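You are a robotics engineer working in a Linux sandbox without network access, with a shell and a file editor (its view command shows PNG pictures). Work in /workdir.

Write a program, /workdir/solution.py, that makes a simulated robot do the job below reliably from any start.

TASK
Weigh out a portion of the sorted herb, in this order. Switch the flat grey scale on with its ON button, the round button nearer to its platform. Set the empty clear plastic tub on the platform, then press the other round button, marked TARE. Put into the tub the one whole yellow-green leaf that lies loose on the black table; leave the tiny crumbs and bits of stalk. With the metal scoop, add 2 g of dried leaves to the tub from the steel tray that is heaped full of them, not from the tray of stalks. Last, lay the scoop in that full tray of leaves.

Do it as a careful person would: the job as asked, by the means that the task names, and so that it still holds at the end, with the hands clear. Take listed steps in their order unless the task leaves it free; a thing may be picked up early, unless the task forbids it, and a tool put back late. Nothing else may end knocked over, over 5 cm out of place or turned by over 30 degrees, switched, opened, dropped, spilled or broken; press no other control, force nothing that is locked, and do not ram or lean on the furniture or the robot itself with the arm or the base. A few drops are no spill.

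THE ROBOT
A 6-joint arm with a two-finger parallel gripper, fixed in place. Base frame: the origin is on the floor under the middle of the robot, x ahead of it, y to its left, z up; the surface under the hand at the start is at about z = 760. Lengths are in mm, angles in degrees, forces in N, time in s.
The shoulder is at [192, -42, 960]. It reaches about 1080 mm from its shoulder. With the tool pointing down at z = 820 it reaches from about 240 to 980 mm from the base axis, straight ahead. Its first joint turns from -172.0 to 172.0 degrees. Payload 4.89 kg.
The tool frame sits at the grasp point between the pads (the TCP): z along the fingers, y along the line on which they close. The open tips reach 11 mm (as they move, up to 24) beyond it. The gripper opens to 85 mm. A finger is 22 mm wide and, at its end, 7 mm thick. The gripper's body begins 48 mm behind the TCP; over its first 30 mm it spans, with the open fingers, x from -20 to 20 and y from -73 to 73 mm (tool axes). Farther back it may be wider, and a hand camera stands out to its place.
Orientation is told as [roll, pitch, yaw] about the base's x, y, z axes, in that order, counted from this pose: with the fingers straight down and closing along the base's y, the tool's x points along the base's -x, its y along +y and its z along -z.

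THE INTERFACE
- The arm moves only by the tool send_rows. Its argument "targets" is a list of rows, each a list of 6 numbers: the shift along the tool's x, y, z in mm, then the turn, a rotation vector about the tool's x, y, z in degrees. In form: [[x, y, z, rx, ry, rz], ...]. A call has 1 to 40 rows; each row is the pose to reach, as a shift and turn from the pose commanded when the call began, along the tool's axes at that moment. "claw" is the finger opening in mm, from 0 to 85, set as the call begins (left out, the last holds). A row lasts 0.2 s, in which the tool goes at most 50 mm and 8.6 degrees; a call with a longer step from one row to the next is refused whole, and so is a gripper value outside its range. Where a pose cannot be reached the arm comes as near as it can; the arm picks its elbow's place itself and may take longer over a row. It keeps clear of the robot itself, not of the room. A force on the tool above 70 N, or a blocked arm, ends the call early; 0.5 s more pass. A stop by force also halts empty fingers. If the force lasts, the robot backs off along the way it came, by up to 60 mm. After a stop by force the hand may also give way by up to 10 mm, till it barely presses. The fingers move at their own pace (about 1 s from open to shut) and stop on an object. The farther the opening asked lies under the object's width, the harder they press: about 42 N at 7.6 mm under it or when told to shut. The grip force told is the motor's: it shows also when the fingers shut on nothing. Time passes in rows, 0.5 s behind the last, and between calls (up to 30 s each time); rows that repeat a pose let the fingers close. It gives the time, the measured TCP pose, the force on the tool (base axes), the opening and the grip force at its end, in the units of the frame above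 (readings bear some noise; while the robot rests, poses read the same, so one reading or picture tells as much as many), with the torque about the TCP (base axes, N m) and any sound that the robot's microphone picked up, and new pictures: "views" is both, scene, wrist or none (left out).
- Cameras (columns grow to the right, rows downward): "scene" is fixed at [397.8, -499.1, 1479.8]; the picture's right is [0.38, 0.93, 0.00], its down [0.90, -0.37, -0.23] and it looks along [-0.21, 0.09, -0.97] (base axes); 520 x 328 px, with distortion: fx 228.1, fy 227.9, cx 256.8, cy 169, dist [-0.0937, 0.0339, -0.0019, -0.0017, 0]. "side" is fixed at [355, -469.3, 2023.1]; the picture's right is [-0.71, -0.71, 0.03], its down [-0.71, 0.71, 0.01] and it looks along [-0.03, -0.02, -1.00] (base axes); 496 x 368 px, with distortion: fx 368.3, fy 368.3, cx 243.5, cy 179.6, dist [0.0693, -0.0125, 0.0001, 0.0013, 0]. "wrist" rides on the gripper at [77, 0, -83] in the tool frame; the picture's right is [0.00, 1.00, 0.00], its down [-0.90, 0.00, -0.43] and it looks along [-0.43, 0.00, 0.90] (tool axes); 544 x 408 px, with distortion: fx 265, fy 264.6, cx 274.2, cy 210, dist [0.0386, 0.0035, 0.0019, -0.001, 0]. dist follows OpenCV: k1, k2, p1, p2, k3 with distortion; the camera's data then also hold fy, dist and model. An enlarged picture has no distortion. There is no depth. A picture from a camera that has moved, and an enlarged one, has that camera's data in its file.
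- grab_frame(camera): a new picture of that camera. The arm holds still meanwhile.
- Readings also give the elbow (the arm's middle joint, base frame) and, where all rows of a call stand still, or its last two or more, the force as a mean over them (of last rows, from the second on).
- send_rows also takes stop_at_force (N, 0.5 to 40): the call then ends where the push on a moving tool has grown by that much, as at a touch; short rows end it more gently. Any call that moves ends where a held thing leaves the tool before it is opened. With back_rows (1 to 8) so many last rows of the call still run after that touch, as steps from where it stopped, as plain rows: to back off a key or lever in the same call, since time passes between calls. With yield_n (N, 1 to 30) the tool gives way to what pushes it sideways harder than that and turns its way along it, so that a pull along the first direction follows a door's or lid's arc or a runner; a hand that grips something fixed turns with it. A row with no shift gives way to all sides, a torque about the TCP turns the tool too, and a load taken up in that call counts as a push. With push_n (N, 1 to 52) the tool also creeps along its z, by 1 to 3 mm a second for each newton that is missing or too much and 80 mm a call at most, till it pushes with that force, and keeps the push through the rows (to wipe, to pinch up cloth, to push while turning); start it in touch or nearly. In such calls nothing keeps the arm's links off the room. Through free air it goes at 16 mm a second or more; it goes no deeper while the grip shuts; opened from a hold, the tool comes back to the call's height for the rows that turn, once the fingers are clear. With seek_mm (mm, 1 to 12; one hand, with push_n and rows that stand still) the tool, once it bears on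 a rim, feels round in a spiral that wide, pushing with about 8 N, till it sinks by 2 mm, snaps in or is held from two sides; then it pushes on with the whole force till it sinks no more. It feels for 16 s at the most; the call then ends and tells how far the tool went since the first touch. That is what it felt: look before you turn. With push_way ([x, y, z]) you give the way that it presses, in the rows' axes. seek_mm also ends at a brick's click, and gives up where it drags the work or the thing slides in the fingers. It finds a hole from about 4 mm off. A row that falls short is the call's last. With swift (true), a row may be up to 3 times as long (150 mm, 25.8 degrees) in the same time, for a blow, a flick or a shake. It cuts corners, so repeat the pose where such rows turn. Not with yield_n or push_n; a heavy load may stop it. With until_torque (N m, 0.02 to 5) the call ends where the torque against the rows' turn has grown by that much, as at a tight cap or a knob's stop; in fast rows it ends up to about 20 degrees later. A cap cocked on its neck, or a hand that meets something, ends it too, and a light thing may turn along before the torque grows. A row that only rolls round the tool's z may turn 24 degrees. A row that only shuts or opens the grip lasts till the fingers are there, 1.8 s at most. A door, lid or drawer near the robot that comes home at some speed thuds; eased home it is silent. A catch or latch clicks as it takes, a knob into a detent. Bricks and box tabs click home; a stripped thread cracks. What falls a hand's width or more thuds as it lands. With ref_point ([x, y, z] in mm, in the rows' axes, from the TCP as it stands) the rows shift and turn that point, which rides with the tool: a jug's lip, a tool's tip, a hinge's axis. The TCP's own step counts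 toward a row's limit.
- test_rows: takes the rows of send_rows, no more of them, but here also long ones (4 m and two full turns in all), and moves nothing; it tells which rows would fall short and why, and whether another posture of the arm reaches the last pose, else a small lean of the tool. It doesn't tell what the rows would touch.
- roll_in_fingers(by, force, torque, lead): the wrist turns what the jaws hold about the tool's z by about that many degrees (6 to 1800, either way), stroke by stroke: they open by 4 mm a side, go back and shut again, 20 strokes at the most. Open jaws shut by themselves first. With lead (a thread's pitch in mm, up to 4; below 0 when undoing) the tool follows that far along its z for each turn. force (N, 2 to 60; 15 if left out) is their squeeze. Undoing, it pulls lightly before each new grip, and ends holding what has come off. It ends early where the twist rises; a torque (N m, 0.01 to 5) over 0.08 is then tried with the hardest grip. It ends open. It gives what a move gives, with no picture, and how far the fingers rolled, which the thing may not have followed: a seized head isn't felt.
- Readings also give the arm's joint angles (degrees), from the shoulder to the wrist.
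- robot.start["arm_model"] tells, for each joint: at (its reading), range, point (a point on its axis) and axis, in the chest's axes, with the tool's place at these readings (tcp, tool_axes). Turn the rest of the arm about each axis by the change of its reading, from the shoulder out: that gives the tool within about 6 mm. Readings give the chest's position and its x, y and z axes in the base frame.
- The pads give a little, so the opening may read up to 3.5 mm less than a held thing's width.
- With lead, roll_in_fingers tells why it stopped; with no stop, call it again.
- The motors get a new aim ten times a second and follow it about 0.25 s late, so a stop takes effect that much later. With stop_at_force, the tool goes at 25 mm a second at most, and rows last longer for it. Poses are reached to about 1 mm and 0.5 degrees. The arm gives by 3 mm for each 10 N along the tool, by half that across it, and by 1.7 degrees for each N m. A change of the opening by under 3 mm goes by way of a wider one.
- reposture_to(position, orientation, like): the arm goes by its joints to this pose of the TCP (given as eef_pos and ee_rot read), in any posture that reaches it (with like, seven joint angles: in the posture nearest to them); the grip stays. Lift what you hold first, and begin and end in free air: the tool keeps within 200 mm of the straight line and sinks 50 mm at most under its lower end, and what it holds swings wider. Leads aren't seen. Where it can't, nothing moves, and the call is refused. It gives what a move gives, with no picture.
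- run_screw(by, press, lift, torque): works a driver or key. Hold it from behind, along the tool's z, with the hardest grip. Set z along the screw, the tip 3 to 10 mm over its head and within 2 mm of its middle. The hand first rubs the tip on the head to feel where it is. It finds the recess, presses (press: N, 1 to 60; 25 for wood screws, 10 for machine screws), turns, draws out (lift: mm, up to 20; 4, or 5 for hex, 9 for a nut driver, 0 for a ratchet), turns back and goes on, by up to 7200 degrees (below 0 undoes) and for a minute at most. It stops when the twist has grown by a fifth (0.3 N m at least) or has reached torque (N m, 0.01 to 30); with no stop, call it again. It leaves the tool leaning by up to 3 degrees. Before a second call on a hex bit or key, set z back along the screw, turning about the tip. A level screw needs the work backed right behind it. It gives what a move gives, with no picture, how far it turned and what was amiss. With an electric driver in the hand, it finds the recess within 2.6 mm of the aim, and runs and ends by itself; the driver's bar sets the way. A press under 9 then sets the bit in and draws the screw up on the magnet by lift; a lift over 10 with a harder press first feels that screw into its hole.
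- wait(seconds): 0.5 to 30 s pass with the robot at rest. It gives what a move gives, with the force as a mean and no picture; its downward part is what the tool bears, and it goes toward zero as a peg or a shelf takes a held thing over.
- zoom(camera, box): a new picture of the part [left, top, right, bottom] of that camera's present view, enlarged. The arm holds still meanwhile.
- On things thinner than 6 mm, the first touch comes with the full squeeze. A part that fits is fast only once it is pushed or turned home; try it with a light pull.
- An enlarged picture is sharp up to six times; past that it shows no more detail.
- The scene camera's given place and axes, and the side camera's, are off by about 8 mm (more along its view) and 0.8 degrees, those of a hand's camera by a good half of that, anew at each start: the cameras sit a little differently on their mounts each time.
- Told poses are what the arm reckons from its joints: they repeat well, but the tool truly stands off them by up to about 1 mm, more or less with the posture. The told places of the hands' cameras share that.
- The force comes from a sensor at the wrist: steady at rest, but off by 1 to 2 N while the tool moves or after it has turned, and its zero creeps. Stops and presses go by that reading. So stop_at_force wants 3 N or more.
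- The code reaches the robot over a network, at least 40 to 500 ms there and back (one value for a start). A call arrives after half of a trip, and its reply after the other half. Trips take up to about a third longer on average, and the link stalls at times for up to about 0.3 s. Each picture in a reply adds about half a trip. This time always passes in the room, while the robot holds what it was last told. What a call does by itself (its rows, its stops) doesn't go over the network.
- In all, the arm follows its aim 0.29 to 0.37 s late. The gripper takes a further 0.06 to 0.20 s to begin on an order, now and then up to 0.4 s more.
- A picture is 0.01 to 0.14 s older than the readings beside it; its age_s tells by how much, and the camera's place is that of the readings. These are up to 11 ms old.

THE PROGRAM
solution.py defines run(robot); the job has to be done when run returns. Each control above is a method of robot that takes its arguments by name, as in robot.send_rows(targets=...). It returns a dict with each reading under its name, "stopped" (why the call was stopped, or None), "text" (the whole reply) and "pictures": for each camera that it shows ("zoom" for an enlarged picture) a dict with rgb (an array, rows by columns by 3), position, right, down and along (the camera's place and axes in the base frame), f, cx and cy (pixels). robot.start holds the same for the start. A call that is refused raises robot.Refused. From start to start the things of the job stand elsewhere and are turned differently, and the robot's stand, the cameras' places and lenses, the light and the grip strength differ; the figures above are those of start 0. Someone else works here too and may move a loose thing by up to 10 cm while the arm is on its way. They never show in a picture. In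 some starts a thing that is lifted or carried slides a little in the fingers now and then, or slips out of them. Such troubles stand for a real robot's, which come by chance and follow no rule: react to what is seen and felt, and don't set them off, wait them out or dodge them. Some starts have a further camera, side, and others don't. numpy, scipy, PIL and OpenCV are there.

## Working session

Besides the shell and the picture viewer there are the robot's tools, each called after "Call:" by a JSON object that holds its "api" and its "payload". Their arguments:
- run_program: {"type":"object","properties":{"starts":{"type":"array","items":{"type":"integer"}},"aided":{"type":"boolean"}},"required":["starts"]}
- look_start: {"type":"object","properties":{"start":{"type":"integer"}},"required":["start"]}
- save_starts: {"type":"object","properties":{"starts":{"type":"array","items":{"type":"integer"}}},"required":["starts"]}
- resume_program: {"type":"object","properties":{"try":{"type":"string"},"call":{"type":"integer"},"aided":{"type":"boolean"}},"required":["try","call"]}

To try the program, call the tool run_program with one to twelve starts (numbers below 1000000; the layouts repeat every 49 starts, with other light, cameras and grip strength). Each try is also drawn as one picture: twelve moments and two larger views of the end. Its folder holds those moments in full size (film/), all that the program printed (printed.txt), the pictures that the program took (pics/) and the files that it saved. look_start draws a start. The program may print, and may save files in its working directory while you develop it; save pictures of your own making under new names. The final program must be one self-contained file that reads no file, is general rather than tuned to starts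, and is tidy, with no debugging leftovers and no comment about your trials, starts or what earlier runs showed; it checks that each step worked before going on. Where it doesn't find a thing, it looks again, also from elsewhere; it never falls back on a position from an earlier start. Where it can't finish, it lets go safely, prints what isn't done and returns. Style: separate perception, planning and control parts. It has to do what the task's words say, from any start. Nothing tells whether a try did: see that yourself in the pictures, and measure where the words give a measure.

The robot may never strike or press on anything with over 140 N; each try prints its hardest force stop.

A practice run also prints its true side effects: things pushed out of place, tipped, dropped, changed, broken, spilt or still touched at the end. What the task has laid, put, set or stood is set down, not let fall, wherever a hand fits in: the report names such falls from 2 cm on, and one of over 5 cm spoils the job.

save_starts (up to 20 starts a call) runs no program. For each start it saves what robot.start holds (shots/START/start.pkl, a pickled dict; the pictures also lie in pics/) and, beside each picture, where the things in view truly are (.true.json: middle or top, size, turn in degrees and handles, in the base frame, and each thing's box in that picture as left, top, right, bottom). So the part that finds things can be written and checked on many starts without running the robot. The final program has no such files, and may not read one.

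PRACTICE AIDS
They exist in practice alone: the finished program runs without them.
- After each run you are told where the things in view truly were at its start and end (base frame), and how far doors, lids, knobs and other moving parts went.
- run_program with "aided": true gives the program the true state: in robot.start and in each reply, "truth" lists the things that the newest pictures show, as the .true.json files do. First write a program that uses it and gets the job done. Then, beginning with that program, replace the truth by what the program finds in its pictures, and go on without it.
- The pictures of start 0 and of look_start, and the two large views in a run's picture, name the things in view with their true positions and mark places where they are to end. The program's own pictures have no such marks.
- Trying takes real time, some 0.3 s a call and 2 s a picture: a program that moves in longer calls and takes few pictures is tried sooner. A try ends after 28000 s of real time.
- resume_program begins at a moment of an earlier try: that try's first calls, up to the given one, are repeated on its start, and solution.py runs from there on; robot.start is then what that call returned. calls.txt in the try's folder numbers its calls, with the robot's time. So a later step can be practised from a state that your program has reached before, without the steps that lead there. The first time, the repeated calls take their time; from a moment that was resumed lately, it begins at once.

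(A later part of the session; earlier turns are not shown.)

View /workdir/runs/024_start9/film.png

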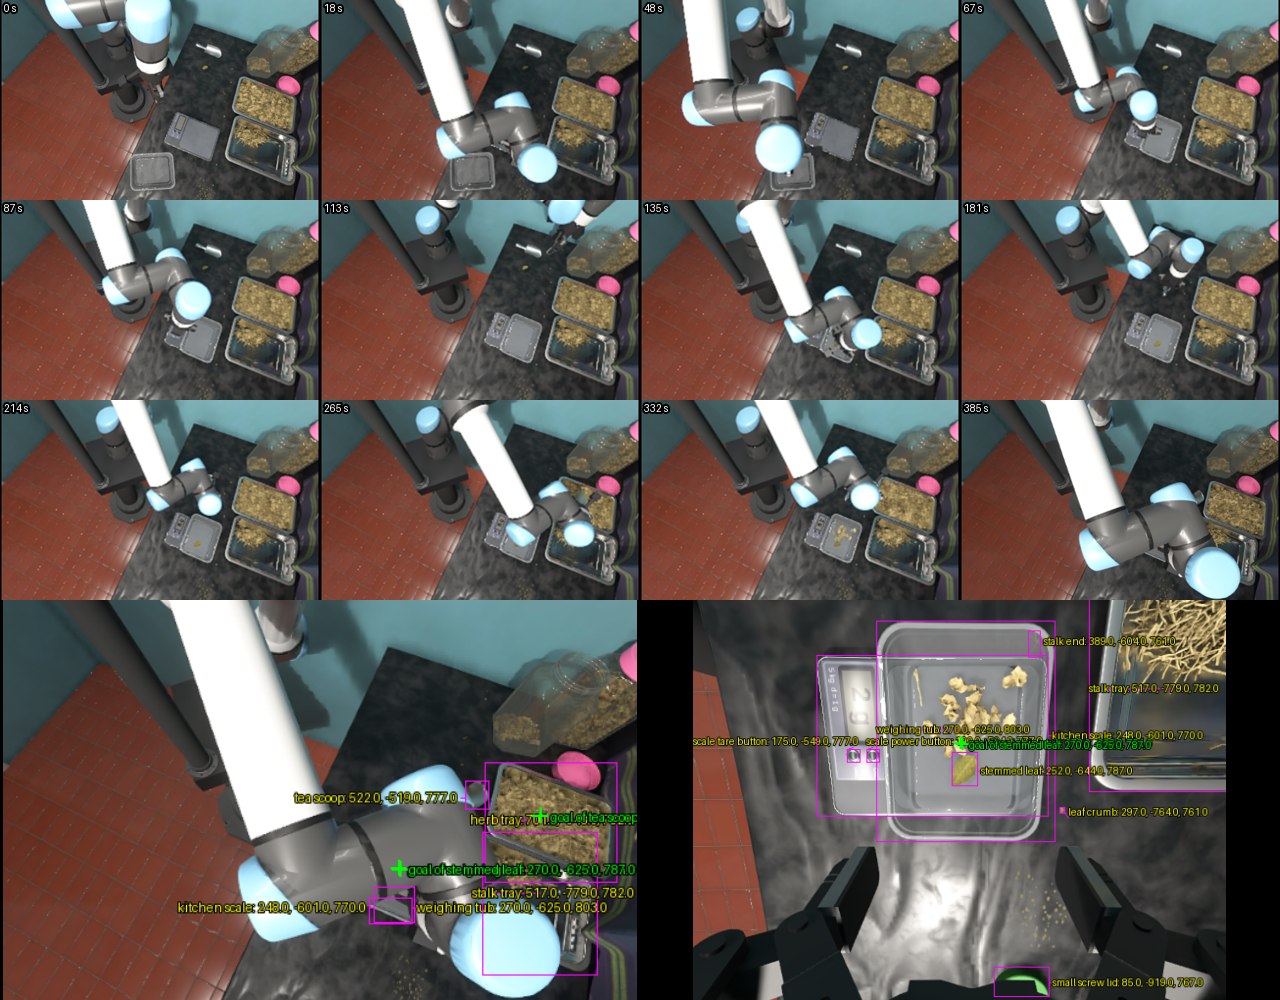

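```bash
cd /workdir && wc -l src/*.py && cat src/a_geometry.py src/b_vision.py
```

```text
  107 src/a_geometry.py
  271 src/b_vision.py
  254 src/c_things.py
  362 src/d_planning.py
  159 src/e_control.py
  527 src/f_job.py
   15 src/g_run.py
 1695 total
"""Weighs out 2 g of dried herb: scale on, tub on it, tare, one leaf, scooped leaves, scoop into the tray.

Lengths are in mm, angles in degrees, forces in N and masses in g, all in the robot's base frame.
"""
from contextlib import suppress
from dataclasses import dataclass, replace
from typing import NamedTuple

import cv2
import numpy as np
from scipy import fft
from scipy.spatial.transform import Rotation

# ======================================================================================================
# Geometry
# ======================================================================================================

TABLE_Z = 760.0
UP = np.array([0.0, 0.0, 1.0])
TOOL_DOWN = np.diag([-1.0, 1.0, -1.0])
LENS_IN_TOOL = np.array([77.0, 0.0, -83.0])


def turn(axes, degrees):
    return Rotation.from_euler(axes, degrees, degrees=True).as_matrix()


def angle_between(axes, other):
    return float(np.degrees(np.arccos(np.clip((np.trace(axes.T @ other) - 1) / 2, -1, 1))))


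def wrap(angle, period=360.0):
    return (angle + period / 2) % period - period / 2


def toward(heading):
    return np.array([np.cos(np.radians(heading)), np.sin(np.radians(heading)), 0.0])


def heading_of(vector):
    return float(np.degrees(np.arctan2(vector[1], vector[0])))


def tool_axes(heading, lean=0.0, roll=0.0):
    """Tool pointing down with its camera side toward `heading`; `lean` swings the fingertips that way."""
    return turn("z", heading + 180) @ TOOL_DOWN @ turn("y", lean) @ turn("x", roll)


class Pose(NamedTuple):
    position: np.ndarray
    axes: np.ndarray

    def at(self, local):
        return np.asarray(local, float) @ self.axes.T + self.position

    def __matmul__(self, inner):
        return Pose(self.at(inner.position), self.axes @ inner.axes)

    @property
    def inverse(self):
        return Pose(-self.position @ self.axes, self.axes.T)

    def shifted(self, offset):
        return Pose(self.position + offset, self.axes)


def pose_of(reply):
    return Pose(np.array(reply["eef_pos"], float), turn("xyz", reply["ee_rot"]) @ TOOL_DOWN)


@dataclass
class Place:
    """Where a thing lies, and how well it matched its model there."""
    x: float
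    y: float
    z: float = TABLE_Z
    yaw: float = 0.0
    pitch: float = 0.0
    roll: float = 0.0
    score: float = 0.0

    @classmethod
    def of(cls, pose):
        return cls(*pose.position, *Rotation.from_matrix(pose.axes).as_euler("ZYX", degrees=True))

    @property
    def origin(self):
        return np.array([self.x, self.y, self.z])

    @property
    def pose(self):
        return Pose(self.origin, turn("ZYX", [self.yaw, self.pitch, self.roll]))

    def at(self, local):
        return self.pose.at(local)

    def local(self, point):
        return self.pose.inverse.at(point)

    def distance(self, other):
        return float(np.hypot(self.x - other.x, self.y - other.y))

    def turned_like(self, other):
        """The same place of a thing that looks alike from both ends, with the yaw nearer to the other's."""
        if abs(wrap(self.yaw - other.yaw)) <= 90:
            return self
        return replace(self, yaw=wrap(self.yaw + 180), pitch=-self.pitch, roll=-self.roll)


# ======================================================================================================
# Perception: cameras and outline matching
# ======================================================================================================

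class View:
    """One picture and the camera that took it. `tool` and `opening` are given for the hand's camera."""

    def __init__(self, picture, tool=None, opening=85.0, mount=np.zeros(6)):
        self.rgb = np.ascontiguousarray(picture["rgb"], np.uint8)
        self.size = np.array(self.rgb.shape[1::-1])
        self.focal = np.array([picture["f"], picture.get("fy", picture["f"])], float)
        self.middle = np.array([picture["cx"], picture["cy"]], float)
        self.dist = np.array(picture.get("dist", np.zeros(5)), float)
        self.told_origin = np.array(picture["position"], float)
        self.told_axes = Rotation.from_matrix(
            np.column_stack([picture["right"], picture["down"], picture["along"]])).as_matrix()
        self.tool = tool
        self.remount(mount)
        self.blur = max(1.0, self.focal[0] / 700)
        self.shade = cv2.GaussianBlur(np.log(self.rgb.mean(axis=2, dtype=np.float32) + 25), (0, 0), 0.6 * self.blur)
        self.clear = np.ones(self.shade.shape, np.uint8)
        if tool is not None:
            for part in finger_hulls(opening):
                self.hide(tool.at(part))

    def remount(self, mount):
        """Corrects the told camera by a shift (mm) and a turn (degrees) along its own axes."""
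        self.origin = self.told_origin + self.told_axes @ mount[:3]
        self.axes = self.told_axes @ cv2.Rodrigues(np.radians(mount[3:]))[0]

    def hide(self, points):
        """Leaves out the part of the picture that a convex body covers."""
        corners = np.clip(self.project(points), -3000, 3000).astype(np.int32)
        cv2.fillConvexPoly(self.clear, cv2.convexHull(corners), 0)

    def dim_plants(self, grey):
        """Makes leaves look as dark as the table, so that steel stands out against them."""
        red, green, blue = np.moveaxis(cv2.medianBlur(self.rgb, 3) / np.float32(grey), -1, 0)
        steel = (blue - 2 * (np.minimum(red, green) - blue).clip(0)).clip(0) * np.float32(grey[2])
        self.shade = cv2.GaussianBlur(np.log(steel + 40), (0, 0), 0.6 * self.blur)
        return self

    def project(self, points):
        local = (np.asarray(points, float) - self.origin) @ self.axes
        flat = local[..., :2] / np.maximum(local[..., 2:], 1e-3)
        if self.dist.any():
            x, y = flat[..., 0], flat[..., 1]
            square = np.minimum(x * x + y * y, 2.5)
            k1, k2, p1, p2, _ = self.dist
            radial = 1 + k1 * square + k2 * square ** 2
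            x, y = np.clip(x, -2, 2), np.clip(y, -2, 2)
            flat = flat * radial[..., None] + np.stack([2 * p1 * x * y + p2 * (square + 2 * x * x),
                                                        p1 * (square + 2 * y * y) + 2 * p2 * x * y], -1)
        return self.middle + self.focal * flat

    def sample(self, image, pixels, blend=cv2.INTER_LINEAR):
        grid = np.atleast_2d(np.clip(pixels, -1e4, 1e4)).astype(np.float32)
        found = cv2.remap(image, grid.reshape(-1, grid.shape[-2], 2), None, blend, borderMode=cv2.BORDER_REPLICATE)
        return found.reshape(np.shape(pixels)[:-1] + image.shape[2:])

    def shows(self, pixels):
        inside = np.all((pixels > 2) & (pixels < self.size - 3), axis=-1)
        return inside & (self.sample(self.clear, pixels, cv2.INTER_NEAREST) > 0)

    def on_table(self):
        """The spot of the table that lies in the middle of the picture's free part."""
        ray = self.axes @ [0, 0 if self.tool is None else -0.2, 1]
        return Place(*(self.origin + ray * (TABLE_Z - self.origin[2]) / min(ray[2], -0.3))[:2])

    def mm_per_pixel(self, point):
        return float(np.linalg.norm(point - self.origin) / self.focal[0])

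    def flatten(self, image, points):
        """The image at a grid of points in space, and where that is in sight."""
        pixels = self.project(points)
        step = np.linalg.norm(points[0, 1] - points[0, 0]) / self.mm_per_pixel(points.mean(axis=(0, 1)))
        if step > 1.3:
            image = cv2.GaussianBlur(image, (0, 0), 0.4 * step)
        return self.sample(image, pixels), self.shows(pixels)


def box_corners(x, y, z):
    return np.array(np.meshgrid(x, y, z), float).reshape(3, -1).T


def finger_hulls(opening):
    """Convex bodies in the tool frame that hold the two fingers and their links."""
    half, tip = opening / 2, 25 - 13 * (opening / 85) ** 2
    for side in (-1, 1):
        yield np.vstack([box_corners((-12, 13), (side * (half - 2), side * (half + 11)), (tip,)),
                         box_corners((-12, 13), (side * (half - 2), side * (half + 18)), (tip - 22, tip - 45))])
        yield np.vstack([box_corners((-14, 14), (side * half, side * (half + 32)), (tip - 42,)),
                         box_corners((-18, 18), (side * (half - 15), side * 70), (-62,))])


def grid_on(place, x, y, step, height):
    """Points on a level plane of a thing's own frame; rows run along its y, columns along its x."""
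    xs, ys = np.meshgrid(np.arange(x[0], x[1] + step / 2, step), np.arange(y[0], y[1] + step / 2, step))
    return place.at(np.stack([xs, ys, np.full_like(xs, height)], -1))


@dataclass
class Outline:
    """Points on a thing's edges, the outward direction at each, and which side is brighter (0: either)."""
    points: np.ndarray
    outward: np.ndarray
    along: np.ndarray
    inner_brighter: np.ndarray

    @classmethod
    def through(cls, corners, inner_brighter=0, spacing=4.0):
        """An open line through the corners, which has the inside on its left as seen from above."""
        corners = np.asarray(corners, float)
        way = np.r_[0, np.cumsum(np.linalg.norm(np.diff(corners, axis=0), axis=1))]
        ends = np.linspace(0, way[-1], max(2, int(round(way[-1] / spacing)) + 1))
        line = np.column_stack([np.interp(ends, way, column) for column in corners.T])
        along = np.diff(line, axis=0)
        along /= np.linalg.norm(along, axis=1, keepdims=True)
        return cls((line[1:] + line[:-1]) / 2, np.cross(along, UP), along, np.full(len(along), float(inner_brighter)))

    @classmethod
    def rounded(cls, x, y, radius, height, inner_brighter=0, spacing=4.0):
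        corners = []
        for quarter, (cx, cy) in enumerate([(x[1] - radius, y[1] - radius), (x[0] + radius, y[1] - radius),
                                            (x[0] + radius, y[0] + radius), (x[1] - radius, y[0] + radius)]):
            corners += [[cx, cy, height] + radius * toward(90 * quarter + angle) for angle in range(0, 91, 10)]
        return cls.through(corners + corners[:1], inner_brighter, spacing)

    def __add__(self, other):
        return Outline(*(np.concatenate(pair) for pair in zip(vars(self).values(), vars(other).values())))

    def placed(self, pose):
        return Outline(pose.at(self.points), self.outward @ pose.axes.T, self.along @ pose.axes.T, self.inner_brighter)


def edge_field(view, points):
    """Per grid point: the direction of the edge there and its doubled angle, both fading for weak edges."""
    shade, seen = view.flatten(view.shade, points)
    gx, gy = (cv2.Sobel(shade, cv2.CV_32F, *order, scale=0.125) for order in ((1, 0), (0, 1)))
    size = np.sqrt(gx * gx + gy * gy + 0.03 ** 2)
    seen = cv2.erode(seen.astype(np.uint8), np.ones((3, 3), np.uint8))
    gx, gy = gx / size * seen, gy / size * seen
    return np.dstack([gx, gy, gx * gx - gy * gy, 2 * gx * gy])


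def search(views, outline, near, reach, headings, step, count):
    """The places within `reach` of `near`, and as high and tilted, where an outline best matches the views."""
    outline = outline.placed(replace(near, x=0, y=0, z=0, yaw=0).pose)
    levels = np.round(outline.points[:, 2] / 15)
    radius = int(np.linalg.norm(outline.points[:, :2], axis=1).max() / step) + 2
    cells = int(reach / step)
    side = cv2.getOptimalDFTSize(2 * (cells + radius) + 1)
    span = np.array([-cells - radius, side - 1 - cells - radius]) * step
    spectra = {}
    for level in np.unique(levels):
        points = grid_on(Place(*near.origin), span, span, step, outline.points[levels == level, 2].mean())
        spectra[level] = fft.rfft2(np.mean([edge_field(view, points) for view in views], axis=0), axes=(0, 1))
    best = np.full((2 * cells + 1,) * 2, -np.inf)
    best_heading = np.zeros_like(best)
    for heading in headings:
        turned, total = outline.placed(Pose(np.zeros(3), turn("z", heading))), 0
        nx, ny = (turned.outward[:, :2] / np.linalg.norm(turned.outward[:, :2], axis=1, keepdims=True)).T
        either = turned.inner_brighter == 0
        weights = np.column_stack([-nx * turned.inner_brighter, -ny * turned.inner_brighter,
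                                   (nx * nx - ny * ny) * either, 2 * nx * ny * either])
        column, row = np.round(turned.points[:, :2] / step).astype(int).T + radius
        for level, spectrum in spectra.items():
            stencil, chosen = np.zeros((side, side, 4), np.float32), levels == level
            np.add.at(stencil, (row[chosen], column[chosen]), weights[chosen])
            total = total + (spectrum * fft.rfft2(stencil, axes=(0, 1)).conj()).sum(axis=2)
        match = fft.irfft2(total, (side, side))[:len(best), :len(best)] / len(levels)
        best_heading[match > best] = heading
        best = np.maximum(best, match)
    places = []
    for _ in range(count):
        row, column = np.unravel_index(np.argmax(best), best.shape)
        places.append(replace(near, x=near.x + (column - cells) * step, y=near.y + (row - cells) * step,
                              yaw=best_heading[row, column]))
        cv2.circle(best, (int(column), int(row)), int(20 / step), -1.0, -1)
    return places


def nearest_edges(view, outline, reach):
    """For each outline point in sight: the nearest fitting edge, its normal in the picture and its strength."""
    pixels = view.project(outline.points)
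    along = view.project(outline.points + outline.along) - pixels
    along /= np.linalg.norm(along, axis=1, keepdims=True) + 1e-9
    normals = along[:, ::-1] * [1, -1]
    outward = np.sum((view.project(outline.points + outline.outward) - pixels) * normals, axis=1)
    normals *= np.where(outward < 0, -1, 1)[:, None]
    unit = view.blur
    reach = max(reach / view.mm_per_pixel(outline.points.mean(axis=0)), 1.2 * unit)
    offsets = np.arange(-np.ceil(2 * reach / unit) - 2, np.ceil(2 * reach / unit) + 3) * unit / 2
    line = pixels[:, None] + offsets[:, None] * normals[:, None]
    strips = [view.sample(view.shade, line + side * unit * along[:, None]) for side in (-1.5, 0, 1.5)]
    profile = np.mean(strips, axis=0)
    fall = profile[:, :-2] - profile[:, 2:]
    slant = np.abs(strips[0] - strips[2])[:, 1:-1] / 3
    fall = np.where(outline.inner_brighter[:, None] == 0, np.abs(fall), fall * outline.inner_brighter[:, None])
    before, peak, after = fall[:, :-2], fall[:, 1:-1], fall[:, 2:]
    strength = np.clip(peak - slant[:, 1:-1], 0, None) * (peak >= before) * (peak >= after)
    strength /= strength + 0.02
    best = np.argmax(strength * np.exp(-0.5 * (offsets[2:-2] / reach) ** 2), axis=1)
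    pick = np.arange(len(best)), best
    nudge = (after - before)[pick] / (2 * (2 * peak - before - after)[pick] + 1e-9)
    found = offsets[2:-2][best] + np.clip(nudge, -0.5, 0.5) * unit / 2
    seen = view.shows(pixels) & view.shows(line[:, 0]) & view.shows(line[:, -1])
    return pixels + found[:, None] * normals, normals, strength[pick] * seen, seen


def fit(views, shape, guess, slack, reaches=(8, 5, 3, 2, 1.5)):
    """Adjusts numbers until the outline shape(numbers) lies on the views' edges; `slack` is their leeway."""
    guess, numbers = np.array(guess, float), np.array(guess, float)
    for reach in reaches:
        outline = shape(numbers)
        edges = [nearest_edges(view, outline, reach) for view in views]
        softness = [max(0.35 * reach / view.mm_per_pixel(outline.points.mean(axis=0)), 0.5 * view.blur)
                    for view in views]
        strength = np.concatenate([edge[2] for edge in edges])

        def misses(trial):
            points = shape(trial).points
            return np.concatenate([np.sum((view.project(points) - edge[0]) * edge[1], axis=1) / soft
                                   for view, edge, soft in zip(views, edges, softness)])

        miss = misses(numbers)
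        slopes = np.column_stack([(misses(numbers + 0.01 * step) - miss) / 0.01 for step in np.diag(slack)])
        drift, change = (numbers - guess) / slack, np.zeros(len(guess))
        for _ in range(4):
            weights = 0.2 * strength / (1 + (miss + slopes @ change) ** 2)
            change = -np.linalg.solve(slopes.T @ (slopes * weights[:, None]) + np.eye(len(guess)),
                                      slopes.T @ (weights * miss) + drift)
        numbers = numbers + change * slack
    shape(numbers)
    return numbers


def agreement(views, outline):
    """How well an outline lies on the views' edges, from 0 to 1; less where under half of it is in sight."""
    total = shown = 0.0
    for view in views:
        edges, _, strength, seen = nearest_edges(view, outline, 1.5)
        miss = np.linalg.norm(edges - view.project(outline.points), axis=1)
        leeway = max(0.8 * view.blur, 1.0 / view.mm_per_pixel(outline.points.mean(axis=0)))
        total += np.sum(strength * np.exp(-0.5 * (miss / leeway) ** 2))
        shown += seen.sum()
    return float(total / max(shown, 0.5 * len(outline.points)))


def refine(views, outline, place, reaches=(8, 5, 3, 2, 1.5), **leeway):
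    """Fits a thing's x, y and yaw to the views, and also its z, pitch or roll where they are given leeway."""
    leeway = dict(x=10.0, y=10.0, yaw=8.0) | leeway

    def moved(numbers):
        return replace(place, **dict(zip(leeway, map(float, numbers))))

    found = moved(fit(views, lambda numbers: outline.placed(moved(numbers).pose),
                      [getattr(place, name) for name in leeway], np.array(list(leeway.values())), reaches))
    return replace(found, score=agreement(views, outline.placed(found.pose)))


def best_first(places):
    return sorted(places, key=lambda place: -place.score)


def locate(views, outline, near, reach, headings, step=3.0, count=4):
    """Searches for an outline and refines the best matches."""
    rough = search(views, outline, near, reach, headings, step, count)
    return best_first(refine(views, outline, place) for place in rough)
```

```bash
cd /workdir && cat src/c_things.py
```

```text
# ======================================================================================================
# Perception: the things of the job
# ======================================================================================================

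# The scale's frame: origin on the table under the middle of the platform, x away from the display.
PLATFORM_HEIGHT = 21.0
ON_BUTTON, TARE_BUTTON = np.array([-98.0, -15.0, 19.0]), np.array([-119.0, -15.0, 19.0])
DISPLAY_MIDDLE = np.array([-108.0, 35.0, 18.0])
DISPLAY = (Outline.rounded((-126.2, -89.7), (-3.3, 74.2), 1, 18.2, -1, spacing=3)
           + Outline.rounded((-122.7, -93.4), (1.2, 69.5), 1, 18.3, 1, spacing=3)
           + Outline.rounded((-141.7, -84.7), (-41.7, 77.7), 1, 18, spacing=3))
SCALE = (DISPLAY + Outline.rounded((-148.3, 85), (-82.7, 82.7), 12, 16.3)
         + Outline.rounded((-77.2, 76), (-73.8, 73.8), 13, PLATFORM_HEIGHT))

# The tub's frame has y along its length, a tray's frame has x along its length.
TUB_HALF, TUB_HEIGHT = np.array([73.6, 93.6]), 44.7
TUB = (Outline.rounded((-73.6, 73.6), (-93.6, 93.6), 24, TUB_HEIGHT, 1)
       + Outline.rounded((-69.3, 69.3), (-89.2, 89.2), 20, TUB_HEIGHT, -1)
       + Outline.rounded((-57.9, 57.9), (-77.7, 77.7), 14, 1.2, -1, spacing=6)
       + Outline.rounded((-54, 54), (-73.8, 73.8), 12, 1.2, 1, spacing=6))
TRAY = (Outline.rounded((-160, 160), (-113, 113), 32, 44, 1, spacing=6)
        + Outline.rounded((-147, 147), (-100, 100), 20, 44, 0, spacing=6))

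# The scoop's frame: origin in the middle of the back plate's top edge, x toward the lip, z out of the bowl.
SCOOP_LIP = np.array([102.0, 0.0, -19.7])
SCOOP_NECK = np.array([-30.0, 0.0, -5.7])
SCOOP_DEPTH, RESTING_ROLL = 27.5, 12.8
SCOOP_RIM = np.array([[0, -30, 0]] + [[59.5 + 42.5 * np.cos(a) ** 0.72, 30 * np.sin(a), -19.7 * np.cos(a) ** 0.86]
                                      for a in np.radians(np.linspace(-89.9, 89.9, 25))] + [[0, 30, 0]])
HANDLE_SIDE = np.array([[-4, 6.5, -5.7], [-16, 6, -5.7], [-30, 7.5, -5.7], [-44, 10, -5.7], [-54, 10.3, -5.7],
                        [-62, 7.5, -5.7], [-66, 2.5, -5.7]])
SCOOP_POINTS = np.vstack([SCOOP_RIM, HANDLE_SIDE - [0, 0, 11],
                          box_corners(range(0, 81, 10), (-10, 0, 10), (1 - SCOOP_DEPTH,))])
BOWL = Outline.through(SCOOP_RIM, spacing=3) + Outline.through([[0, 30, 0], [0, -30, 0]], spacing=2.5)
SCOOP = (replace(BOWL, inner_brighter=np.ones(len(BOWL.points)))
         + Outline.through(np.vstack([HANDLE_SIDE, HANDLE_SIDE[::-1] * [1, -1, 1]]), 1))

LEAF_LENGTH, LEAF_WIDTH = 44.0, 26.0


def accepted(places, least):
    places = best_first(places)
    return places[0] if places and places[0].score >= least else None


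def find_scale(view, near, reach):
    return accepted(locate([view], SCALE, near, reach, range(0, 360, 6), step=5, count=3), 0.42)


def find_display(view, scale):
    """The scale's place as its display alone shows it, within a few mm of the known one."""
    rough, = search([view], DISPLAY, scale, 9, [scale.yaw], 1.0, 1)
    return accepted([refine([view], DISPLAY, place, (3, 2, 1.5)) for place in (rough, scale)], 0.5)


def display_in_place(view, scale):
    seen = find_display(view, scale)
    return bool(seen) and np.linalg.norm(seen.at(DISPLAY_MIDDLE) - scale.at(DISPLAY_MIDDLE)) < 5


def calibrate(views, scale):
    """The hand camera's true seat on its mount and the scale's place, from views of the scale."""
    def shape(numbers):
        for view in views:
            view.remount(numbers[3:])
        return SCALE.placed(Place(numbers[0], numbers[1], yaw=numbers[2]).pose)

    numbers = fit(views, shape, np.r_[scale.x, scale.y, scale.yaw, np.zeros(6)],
                  np.array([15, 15, 3, 4, 4, 7, 0.5, 0.5, 0.5]), (14, 10, 7, 5, 3, 2, 1.5, 1.5))
    poorest = min(agreement([view], shape(numbers)) for view in views)
    return numbers[3:], Place(numbers[0], numbers[1], yaw=numbers[2], score=poorest)


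def find_tub(view, near, reach):
    """The tub, standing on the table, on the platform or aslant between the two."""
    level = [place for height in (0, PLATFORM_HEIGHT)
             for place in locate([view], TUB, Place(near.x, near.y, TABLE_Z + height), reach, range(0, 180, 5))]
    best = best_first(level)[0]
    aslant = refine([view], TUB, best, z=10.0, pitch=6.0, roll=6.0)
    tub = accepted([best, replace(aslant, score=aslant.score - 0.12)], 0.5)
    return tub and tub.turned_like(near)


def find_scoop(view, near, reach, taken):
    """The scoop, lying on its bowl on the table; `taken` tells the spots where other things stand."""
    rough = search([view], SCOOP, Place(near.x, near.y, TABLE_Z + SCOOP_DEPTH), reach, range(0, 360, 6), 3, 6)
    return accepted([refine([view], SCOOP, replace(place, roll=roll), roll=6.0) for place in rough
                     if not taken(place.at([30, 0, 0])) for roll in (RESTING_ROLL, -RESTING_ROLL)], 0.48)


def find_fallen_scoop(views, near, reach):
    """The scoop in any pose, also on other things or upside down, from views taken from several sides."""
    rough = [place for height in (8, 28, 45, 60, 75) for place in
             search(views, SCOOP, Place(near.x, near.y, TABLE_Z + height, pitch=5), reach, range(0, 360, 6), 3, 2)]
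    fits = [refine(views, SCOOP, replace(place, roll=roll), z=12, pitch=12, roll=15)
            for place in rough + [near] for roll in (0, 180)]
    return accepted([place for place in fits if place.at(SCOOP_POINTS)[:, 2].min() > TABLE_Z - 7], 0.36)


def lies_flat(scoop):
    """Whether the scoop rests on its bowl on the bare table."""
    return abs(scoop.z - TABLE_Z - SCOOP_DEPTH) < 6 and abs(scoop.pitch) < 7 and abs(wrap(scoop.roll)) < 26


def scoop_in_hand(view, hold):
    """The scoop's pose in the tool frame as the view shows it, near `hold`; None if it is not made out."""
    def slid(numbers):
        spin = cv2.Rodrigues(np.radians(numbers[3:]))[0]
        return hold @ Pose(numbers[:3] + SCOOP_NECK - spin @ SCOOP_NECK, spin)

    def shape(numbers):
        return BOWL.placed(view.tool @ slid(numbers))

    fits = []
    for roll, pitch in ((0, 0), (0, -6), (12, 0), (-12, 0), (0, 6), (0, 12), (0, 18), (0, 25), (0, 32)):
        numbers = fit([view], shape, [0, 0, 0, roll, pitch, 0], np.array([3, 1.5, 2, 10, 8, 3]), (5, 3, 2, 1.5, 1))
        fits.append((agreement([view], shape(numbers)) - 0.002 * np.linalg.norm(numbers[3:]), slid(numbers)))
    score, found = max(fits, key=lambda entry: entry[0])
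    return found if score > 0.42 else None


def platform_colour(views, scale):
    """The grey of the scale's platform, against which other colours are judged."""
    points = grid_on(scale, (-55, 55), (-55, 55), 5, PLATFORM_HEIGHT)
    colours = [np.median(view.sample(view.rgb, view.project(points)), axis=(0, 1)) for view in views]
    return sorted(colours, key=sum)[(len(colours) - 1) // 2]


def plant_mask(rgb, grey, least=0.2):
    """Where a picture is yellow-green to tan."""
    red, green, blue = np.moveaxis(rgb.astype(np.float32) / grey.astype(np.float32), -1, 0)
    lesser, redness = np.minimum(red, green), np.log((red + 0.05) / (green + 0.05))
    return ((lesser - blue) / (lesser + 0.1) > least) & (redness > -0.1) & (redness < 0.45)


def find_leaf(view, near, reach, grey):
    """The whole leaf that lies by itself; its yaw runs along its length."""
    step = float(np.clip(view.mm_per_pixel(near.origin), 0.8, 1.5))
    points = grid_on(Place(*near.origin), (-reach, reach), (-reach, reach), step, 4)
    rgb, seen = view.flatten(view.rgb, points)
    mask = (plant_mask(rgb, grey, 0.24) & seen).astype(np.uint8)
    solid = cv2.morphologyEx(mask, cv2.MORPH_OPEN, cv2.getStructuringElement(cv2.MORPH_ELLIPSE, (5, 5)))
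    count, labels, stats, _ = cv2.connectedComponentsWithStats(solid)
    leaves = []
    for label in range(1, count):
        if not 350 < stats[label, cv2.CC_STAT_AREA] * step ** 2 < 1100:
            continue
        blob = points[labels == label][:, :2]
        spread, ways = np.linalg.eigh(np.cov(blob.T))
        width, length = 4 * np.sqrt(spread)
        leaf = Place(*blob.mean(axis=0), near.z, heading_of(ways[:, 1]))
        ring = view.project(leaf.at([toward(a) * [32, 25, 0] + UP * 4 for a in range(0, 360, 10)]))
        crowded = np.mean(plant_mask(view.sample(view.rgb, ring), grey, 0.24))
        leaf.score = float(np.exp(-((length - 38) / 9) ** 2 - ((width - 23) / 7) ** 2 - (crowded / 0.25) ** 2))
        leaves.append(leaf.turned_like(near))
    return accepted(leaves, 0.55)


def find_trays(view, grey):
    """The steel trays in a view, fullest first; a tray's score is the share of its floor under herb."""
    trays = []
    for tray in locate([view], TRAY, view.on_table(), 400, range(0, 180, 4), step=4, count=6):
        if tray.score > 0.45 and all(tray.distance(other) > 200 for other in trays):
            rgb, seen = view.flatten(view.rgb, grid_on(tray, (-120, 120), (-75, 75), 4, 22))
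            trays.append(replace(tray, score=(plant_mask(rgb, grey) & seen).sum() / max(seen.sum(), seen.size / 2)))
    return best_first(trays)


def has_moved(view, outline, place):
    """Whether an outline matches clearly better some way off its known place."""
    stayed = refine([view], outline, place, (4, 3, 2, 1.5), x=3, y=3, yaw=2)
    other = locate([view], outline, place, 130, place.yaw + np.arange(-30, 31, 5), count=2)[0]
    return other.distance(place) > 12 and other.score > stayed.score + 0.08


def herb_in_tub(view, tub, grey):
    """The points of the tub's floor that lie under leaves, one for each square mm."""
    points = grid_on(tub, (-62, 62), (-82, 82), 1.0, 5)
    rgb, seen = view.flatten(view.rgb, points)
    return points[plant_mask(rgb, grey) & seen]


def load_mask(views, hold, grey):
    """Leaves on the held scoop: they keep their place in pictures between which the hand has moved."""
    first = views[0]
    margin = np.vstack([SCOOP_RIM, SCOOP_RIM[1:-1] * [1.2, 1.5, 1], SCOOP_RIM[1:-1] * [1.2, 1.5, 0]])
    region = np.zeros(first.shade.shape, np.uint8)
    cv2.fillConvexPoly(region, cv2.convexHull(first.project((first.tool @ hold).at(margin)).astype(np.int32)), 1)
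    mask = region > 0
    for view in views:
        mask &= plant_mask(cv2.GaussianBlur(view.rgb, (0, 0), 0.8), grey, 0.22)
    for view in views[1:]:
        change = first.shade - view.shade
        change -= cv2.GaussianBlur(change, (0, 0), 3)
        detail = first.shade + view.shade
        detail -= cv2.GaussianBlur(detail, (0, 0), 3)
        mask &= cv2.GaussianBlur(change ** 2, (0, 0), 2.5) < 0.2 * cv2.GaussianBlur(detail ** 2, (0, 0), 2.5)
    return cv2.morphologyEx(mask.astype(np.uint8), cv2.MORPH_OPEN, np.ones((2, 2), np.uint8))


def load_area(views, hold, grey):
    """The area, in square mm, of the leaves that the held scoop carries."""
    bowl = (views[0].tool @ hold).at([60, 0, -15])
    depth = (bowl - views[0].origin) @ views[0].axes[:, 2]
    return float(load_mask(views, hold, grey).sum() * (depth / views[0].focal[0]) ** 2)


DIGIT_ROWS = """
    ...+++... ...+##... ...+++... ..++#++.. .....++.. .+######. ...+#++.. .###++++. ..++#++.. ..+###+..
    ..#####.. ..+###... .+#####+. .+#####+. ....+##.. .###++++. ..#####+. .#######. .+##+###. .###+##+.
    .+#+.+#+. .#####... .##...##. .##...##. ...+###.. .##...... .+#+.+##. ......##. .##...##. .##...##.
    .##...##. .#+.##... ......##. ......##. ...#++#.. .##...... .##...... .....+#+. .##...##. +##...+#.
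    .##...##. ....##... ......##. .....+##. ..+#.+#.. .##+##+.. +##.+++.. .....##.. .+#+.+##. +##...+#+
    .##...##. ....##... .....##+. ...+##+.. .+#..+#.. .#######. +######+. ....+#... ..#####.. .##+.+##.
    .##...##. ....##... ....##+.. ...+###+. .#+..+#.. .++...##+ +##+.+##. ....##... .+#+++#+. .+#####+.
    .##...##. ....##... ...##.... ......##. +#+..##+. ......+#+ +##...##+ ...+#+... +##...##+ ..+++.++.
    .##...##. ....##... ..##..... .+....##+ +#######+ ......+#+ .##...##+ ...##.... +#+...+#+ ......#+.
    .+#+.+#+. ....##... .##+..... +##...##+ .....##+. +##...##+ .##+..##. ..+##.... +##...##+ .##..+#+.
    ..#####.. .#######+ +#######. .#######. .....+#+. .#######. .+#####+. ..+#+.... .###+###. .+#####+.
    ...+++... .#######+ .+++++++. ..+###+.. ......+.. ..+###+.. ...+#++.. ..+++.... ..++#++.. ..+###+..
"""
DIGITS = [cv2.resize(np.float32([[".+#".index(dot) for dot in row] for row in DIGIT_ROWS.split()[digit::10]]),
                     None, fx=4, fy=4, interpolation=cv2.INTER_LINEAR) for digit in range(10)]
BLANK = "blank"


def read_display(view, scale):
    """The grams on the scale's display, BLANK if it is switched off, None if it cannot be read."""
    scale = find_display(view, scale)
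    if scale is None:
        return None
    step, pitch = 0.4, 14.2
    across, down = np.meshgrid(np.arange(69, 2, -step), np.arange(-93.4, -122, -step))
    points = scale.at(np.stack([down, across, np.full_like(down, 18.3)], -1))
    shade, seen = view.flatten(view.shade, points)
    if not seen.all():
        return None
    ink = cv2.morphologyEx(shade, cv2.MORPH_BLACKHAT, cv2.getStructuringElement(cv2.MORPH_ELLIPSE, (19, 19)))
    readings = []
    for count in (1, 2):
        number, worst = 0, 1.0
        for place in range(count):
            column = int(round((69 - 46.8 + (place - (count - 1) / 2) * pitch) / step))
            cell = ink[1:60, column - 23:column + 23]
            matches = [cv2.matchTemplate(cell, digit, cv2.TM_CCOEFF_NORMED).max() for digit in DIGITS]
            number, worst = 10 * number + int(np.argmax(matches)), min(worst, max(matches))
        readings.append((worst, number))
    match, number = max(readings)
    if match > 0.78:
        return number
    glare = np.mean(view.flatten(view.rgb, points)[0].min(axis=2) > 235)
    return BLANK if np.percentile(ink[8:52, 45:150], 90) < 0.05 and glare < 0.05 else None
```

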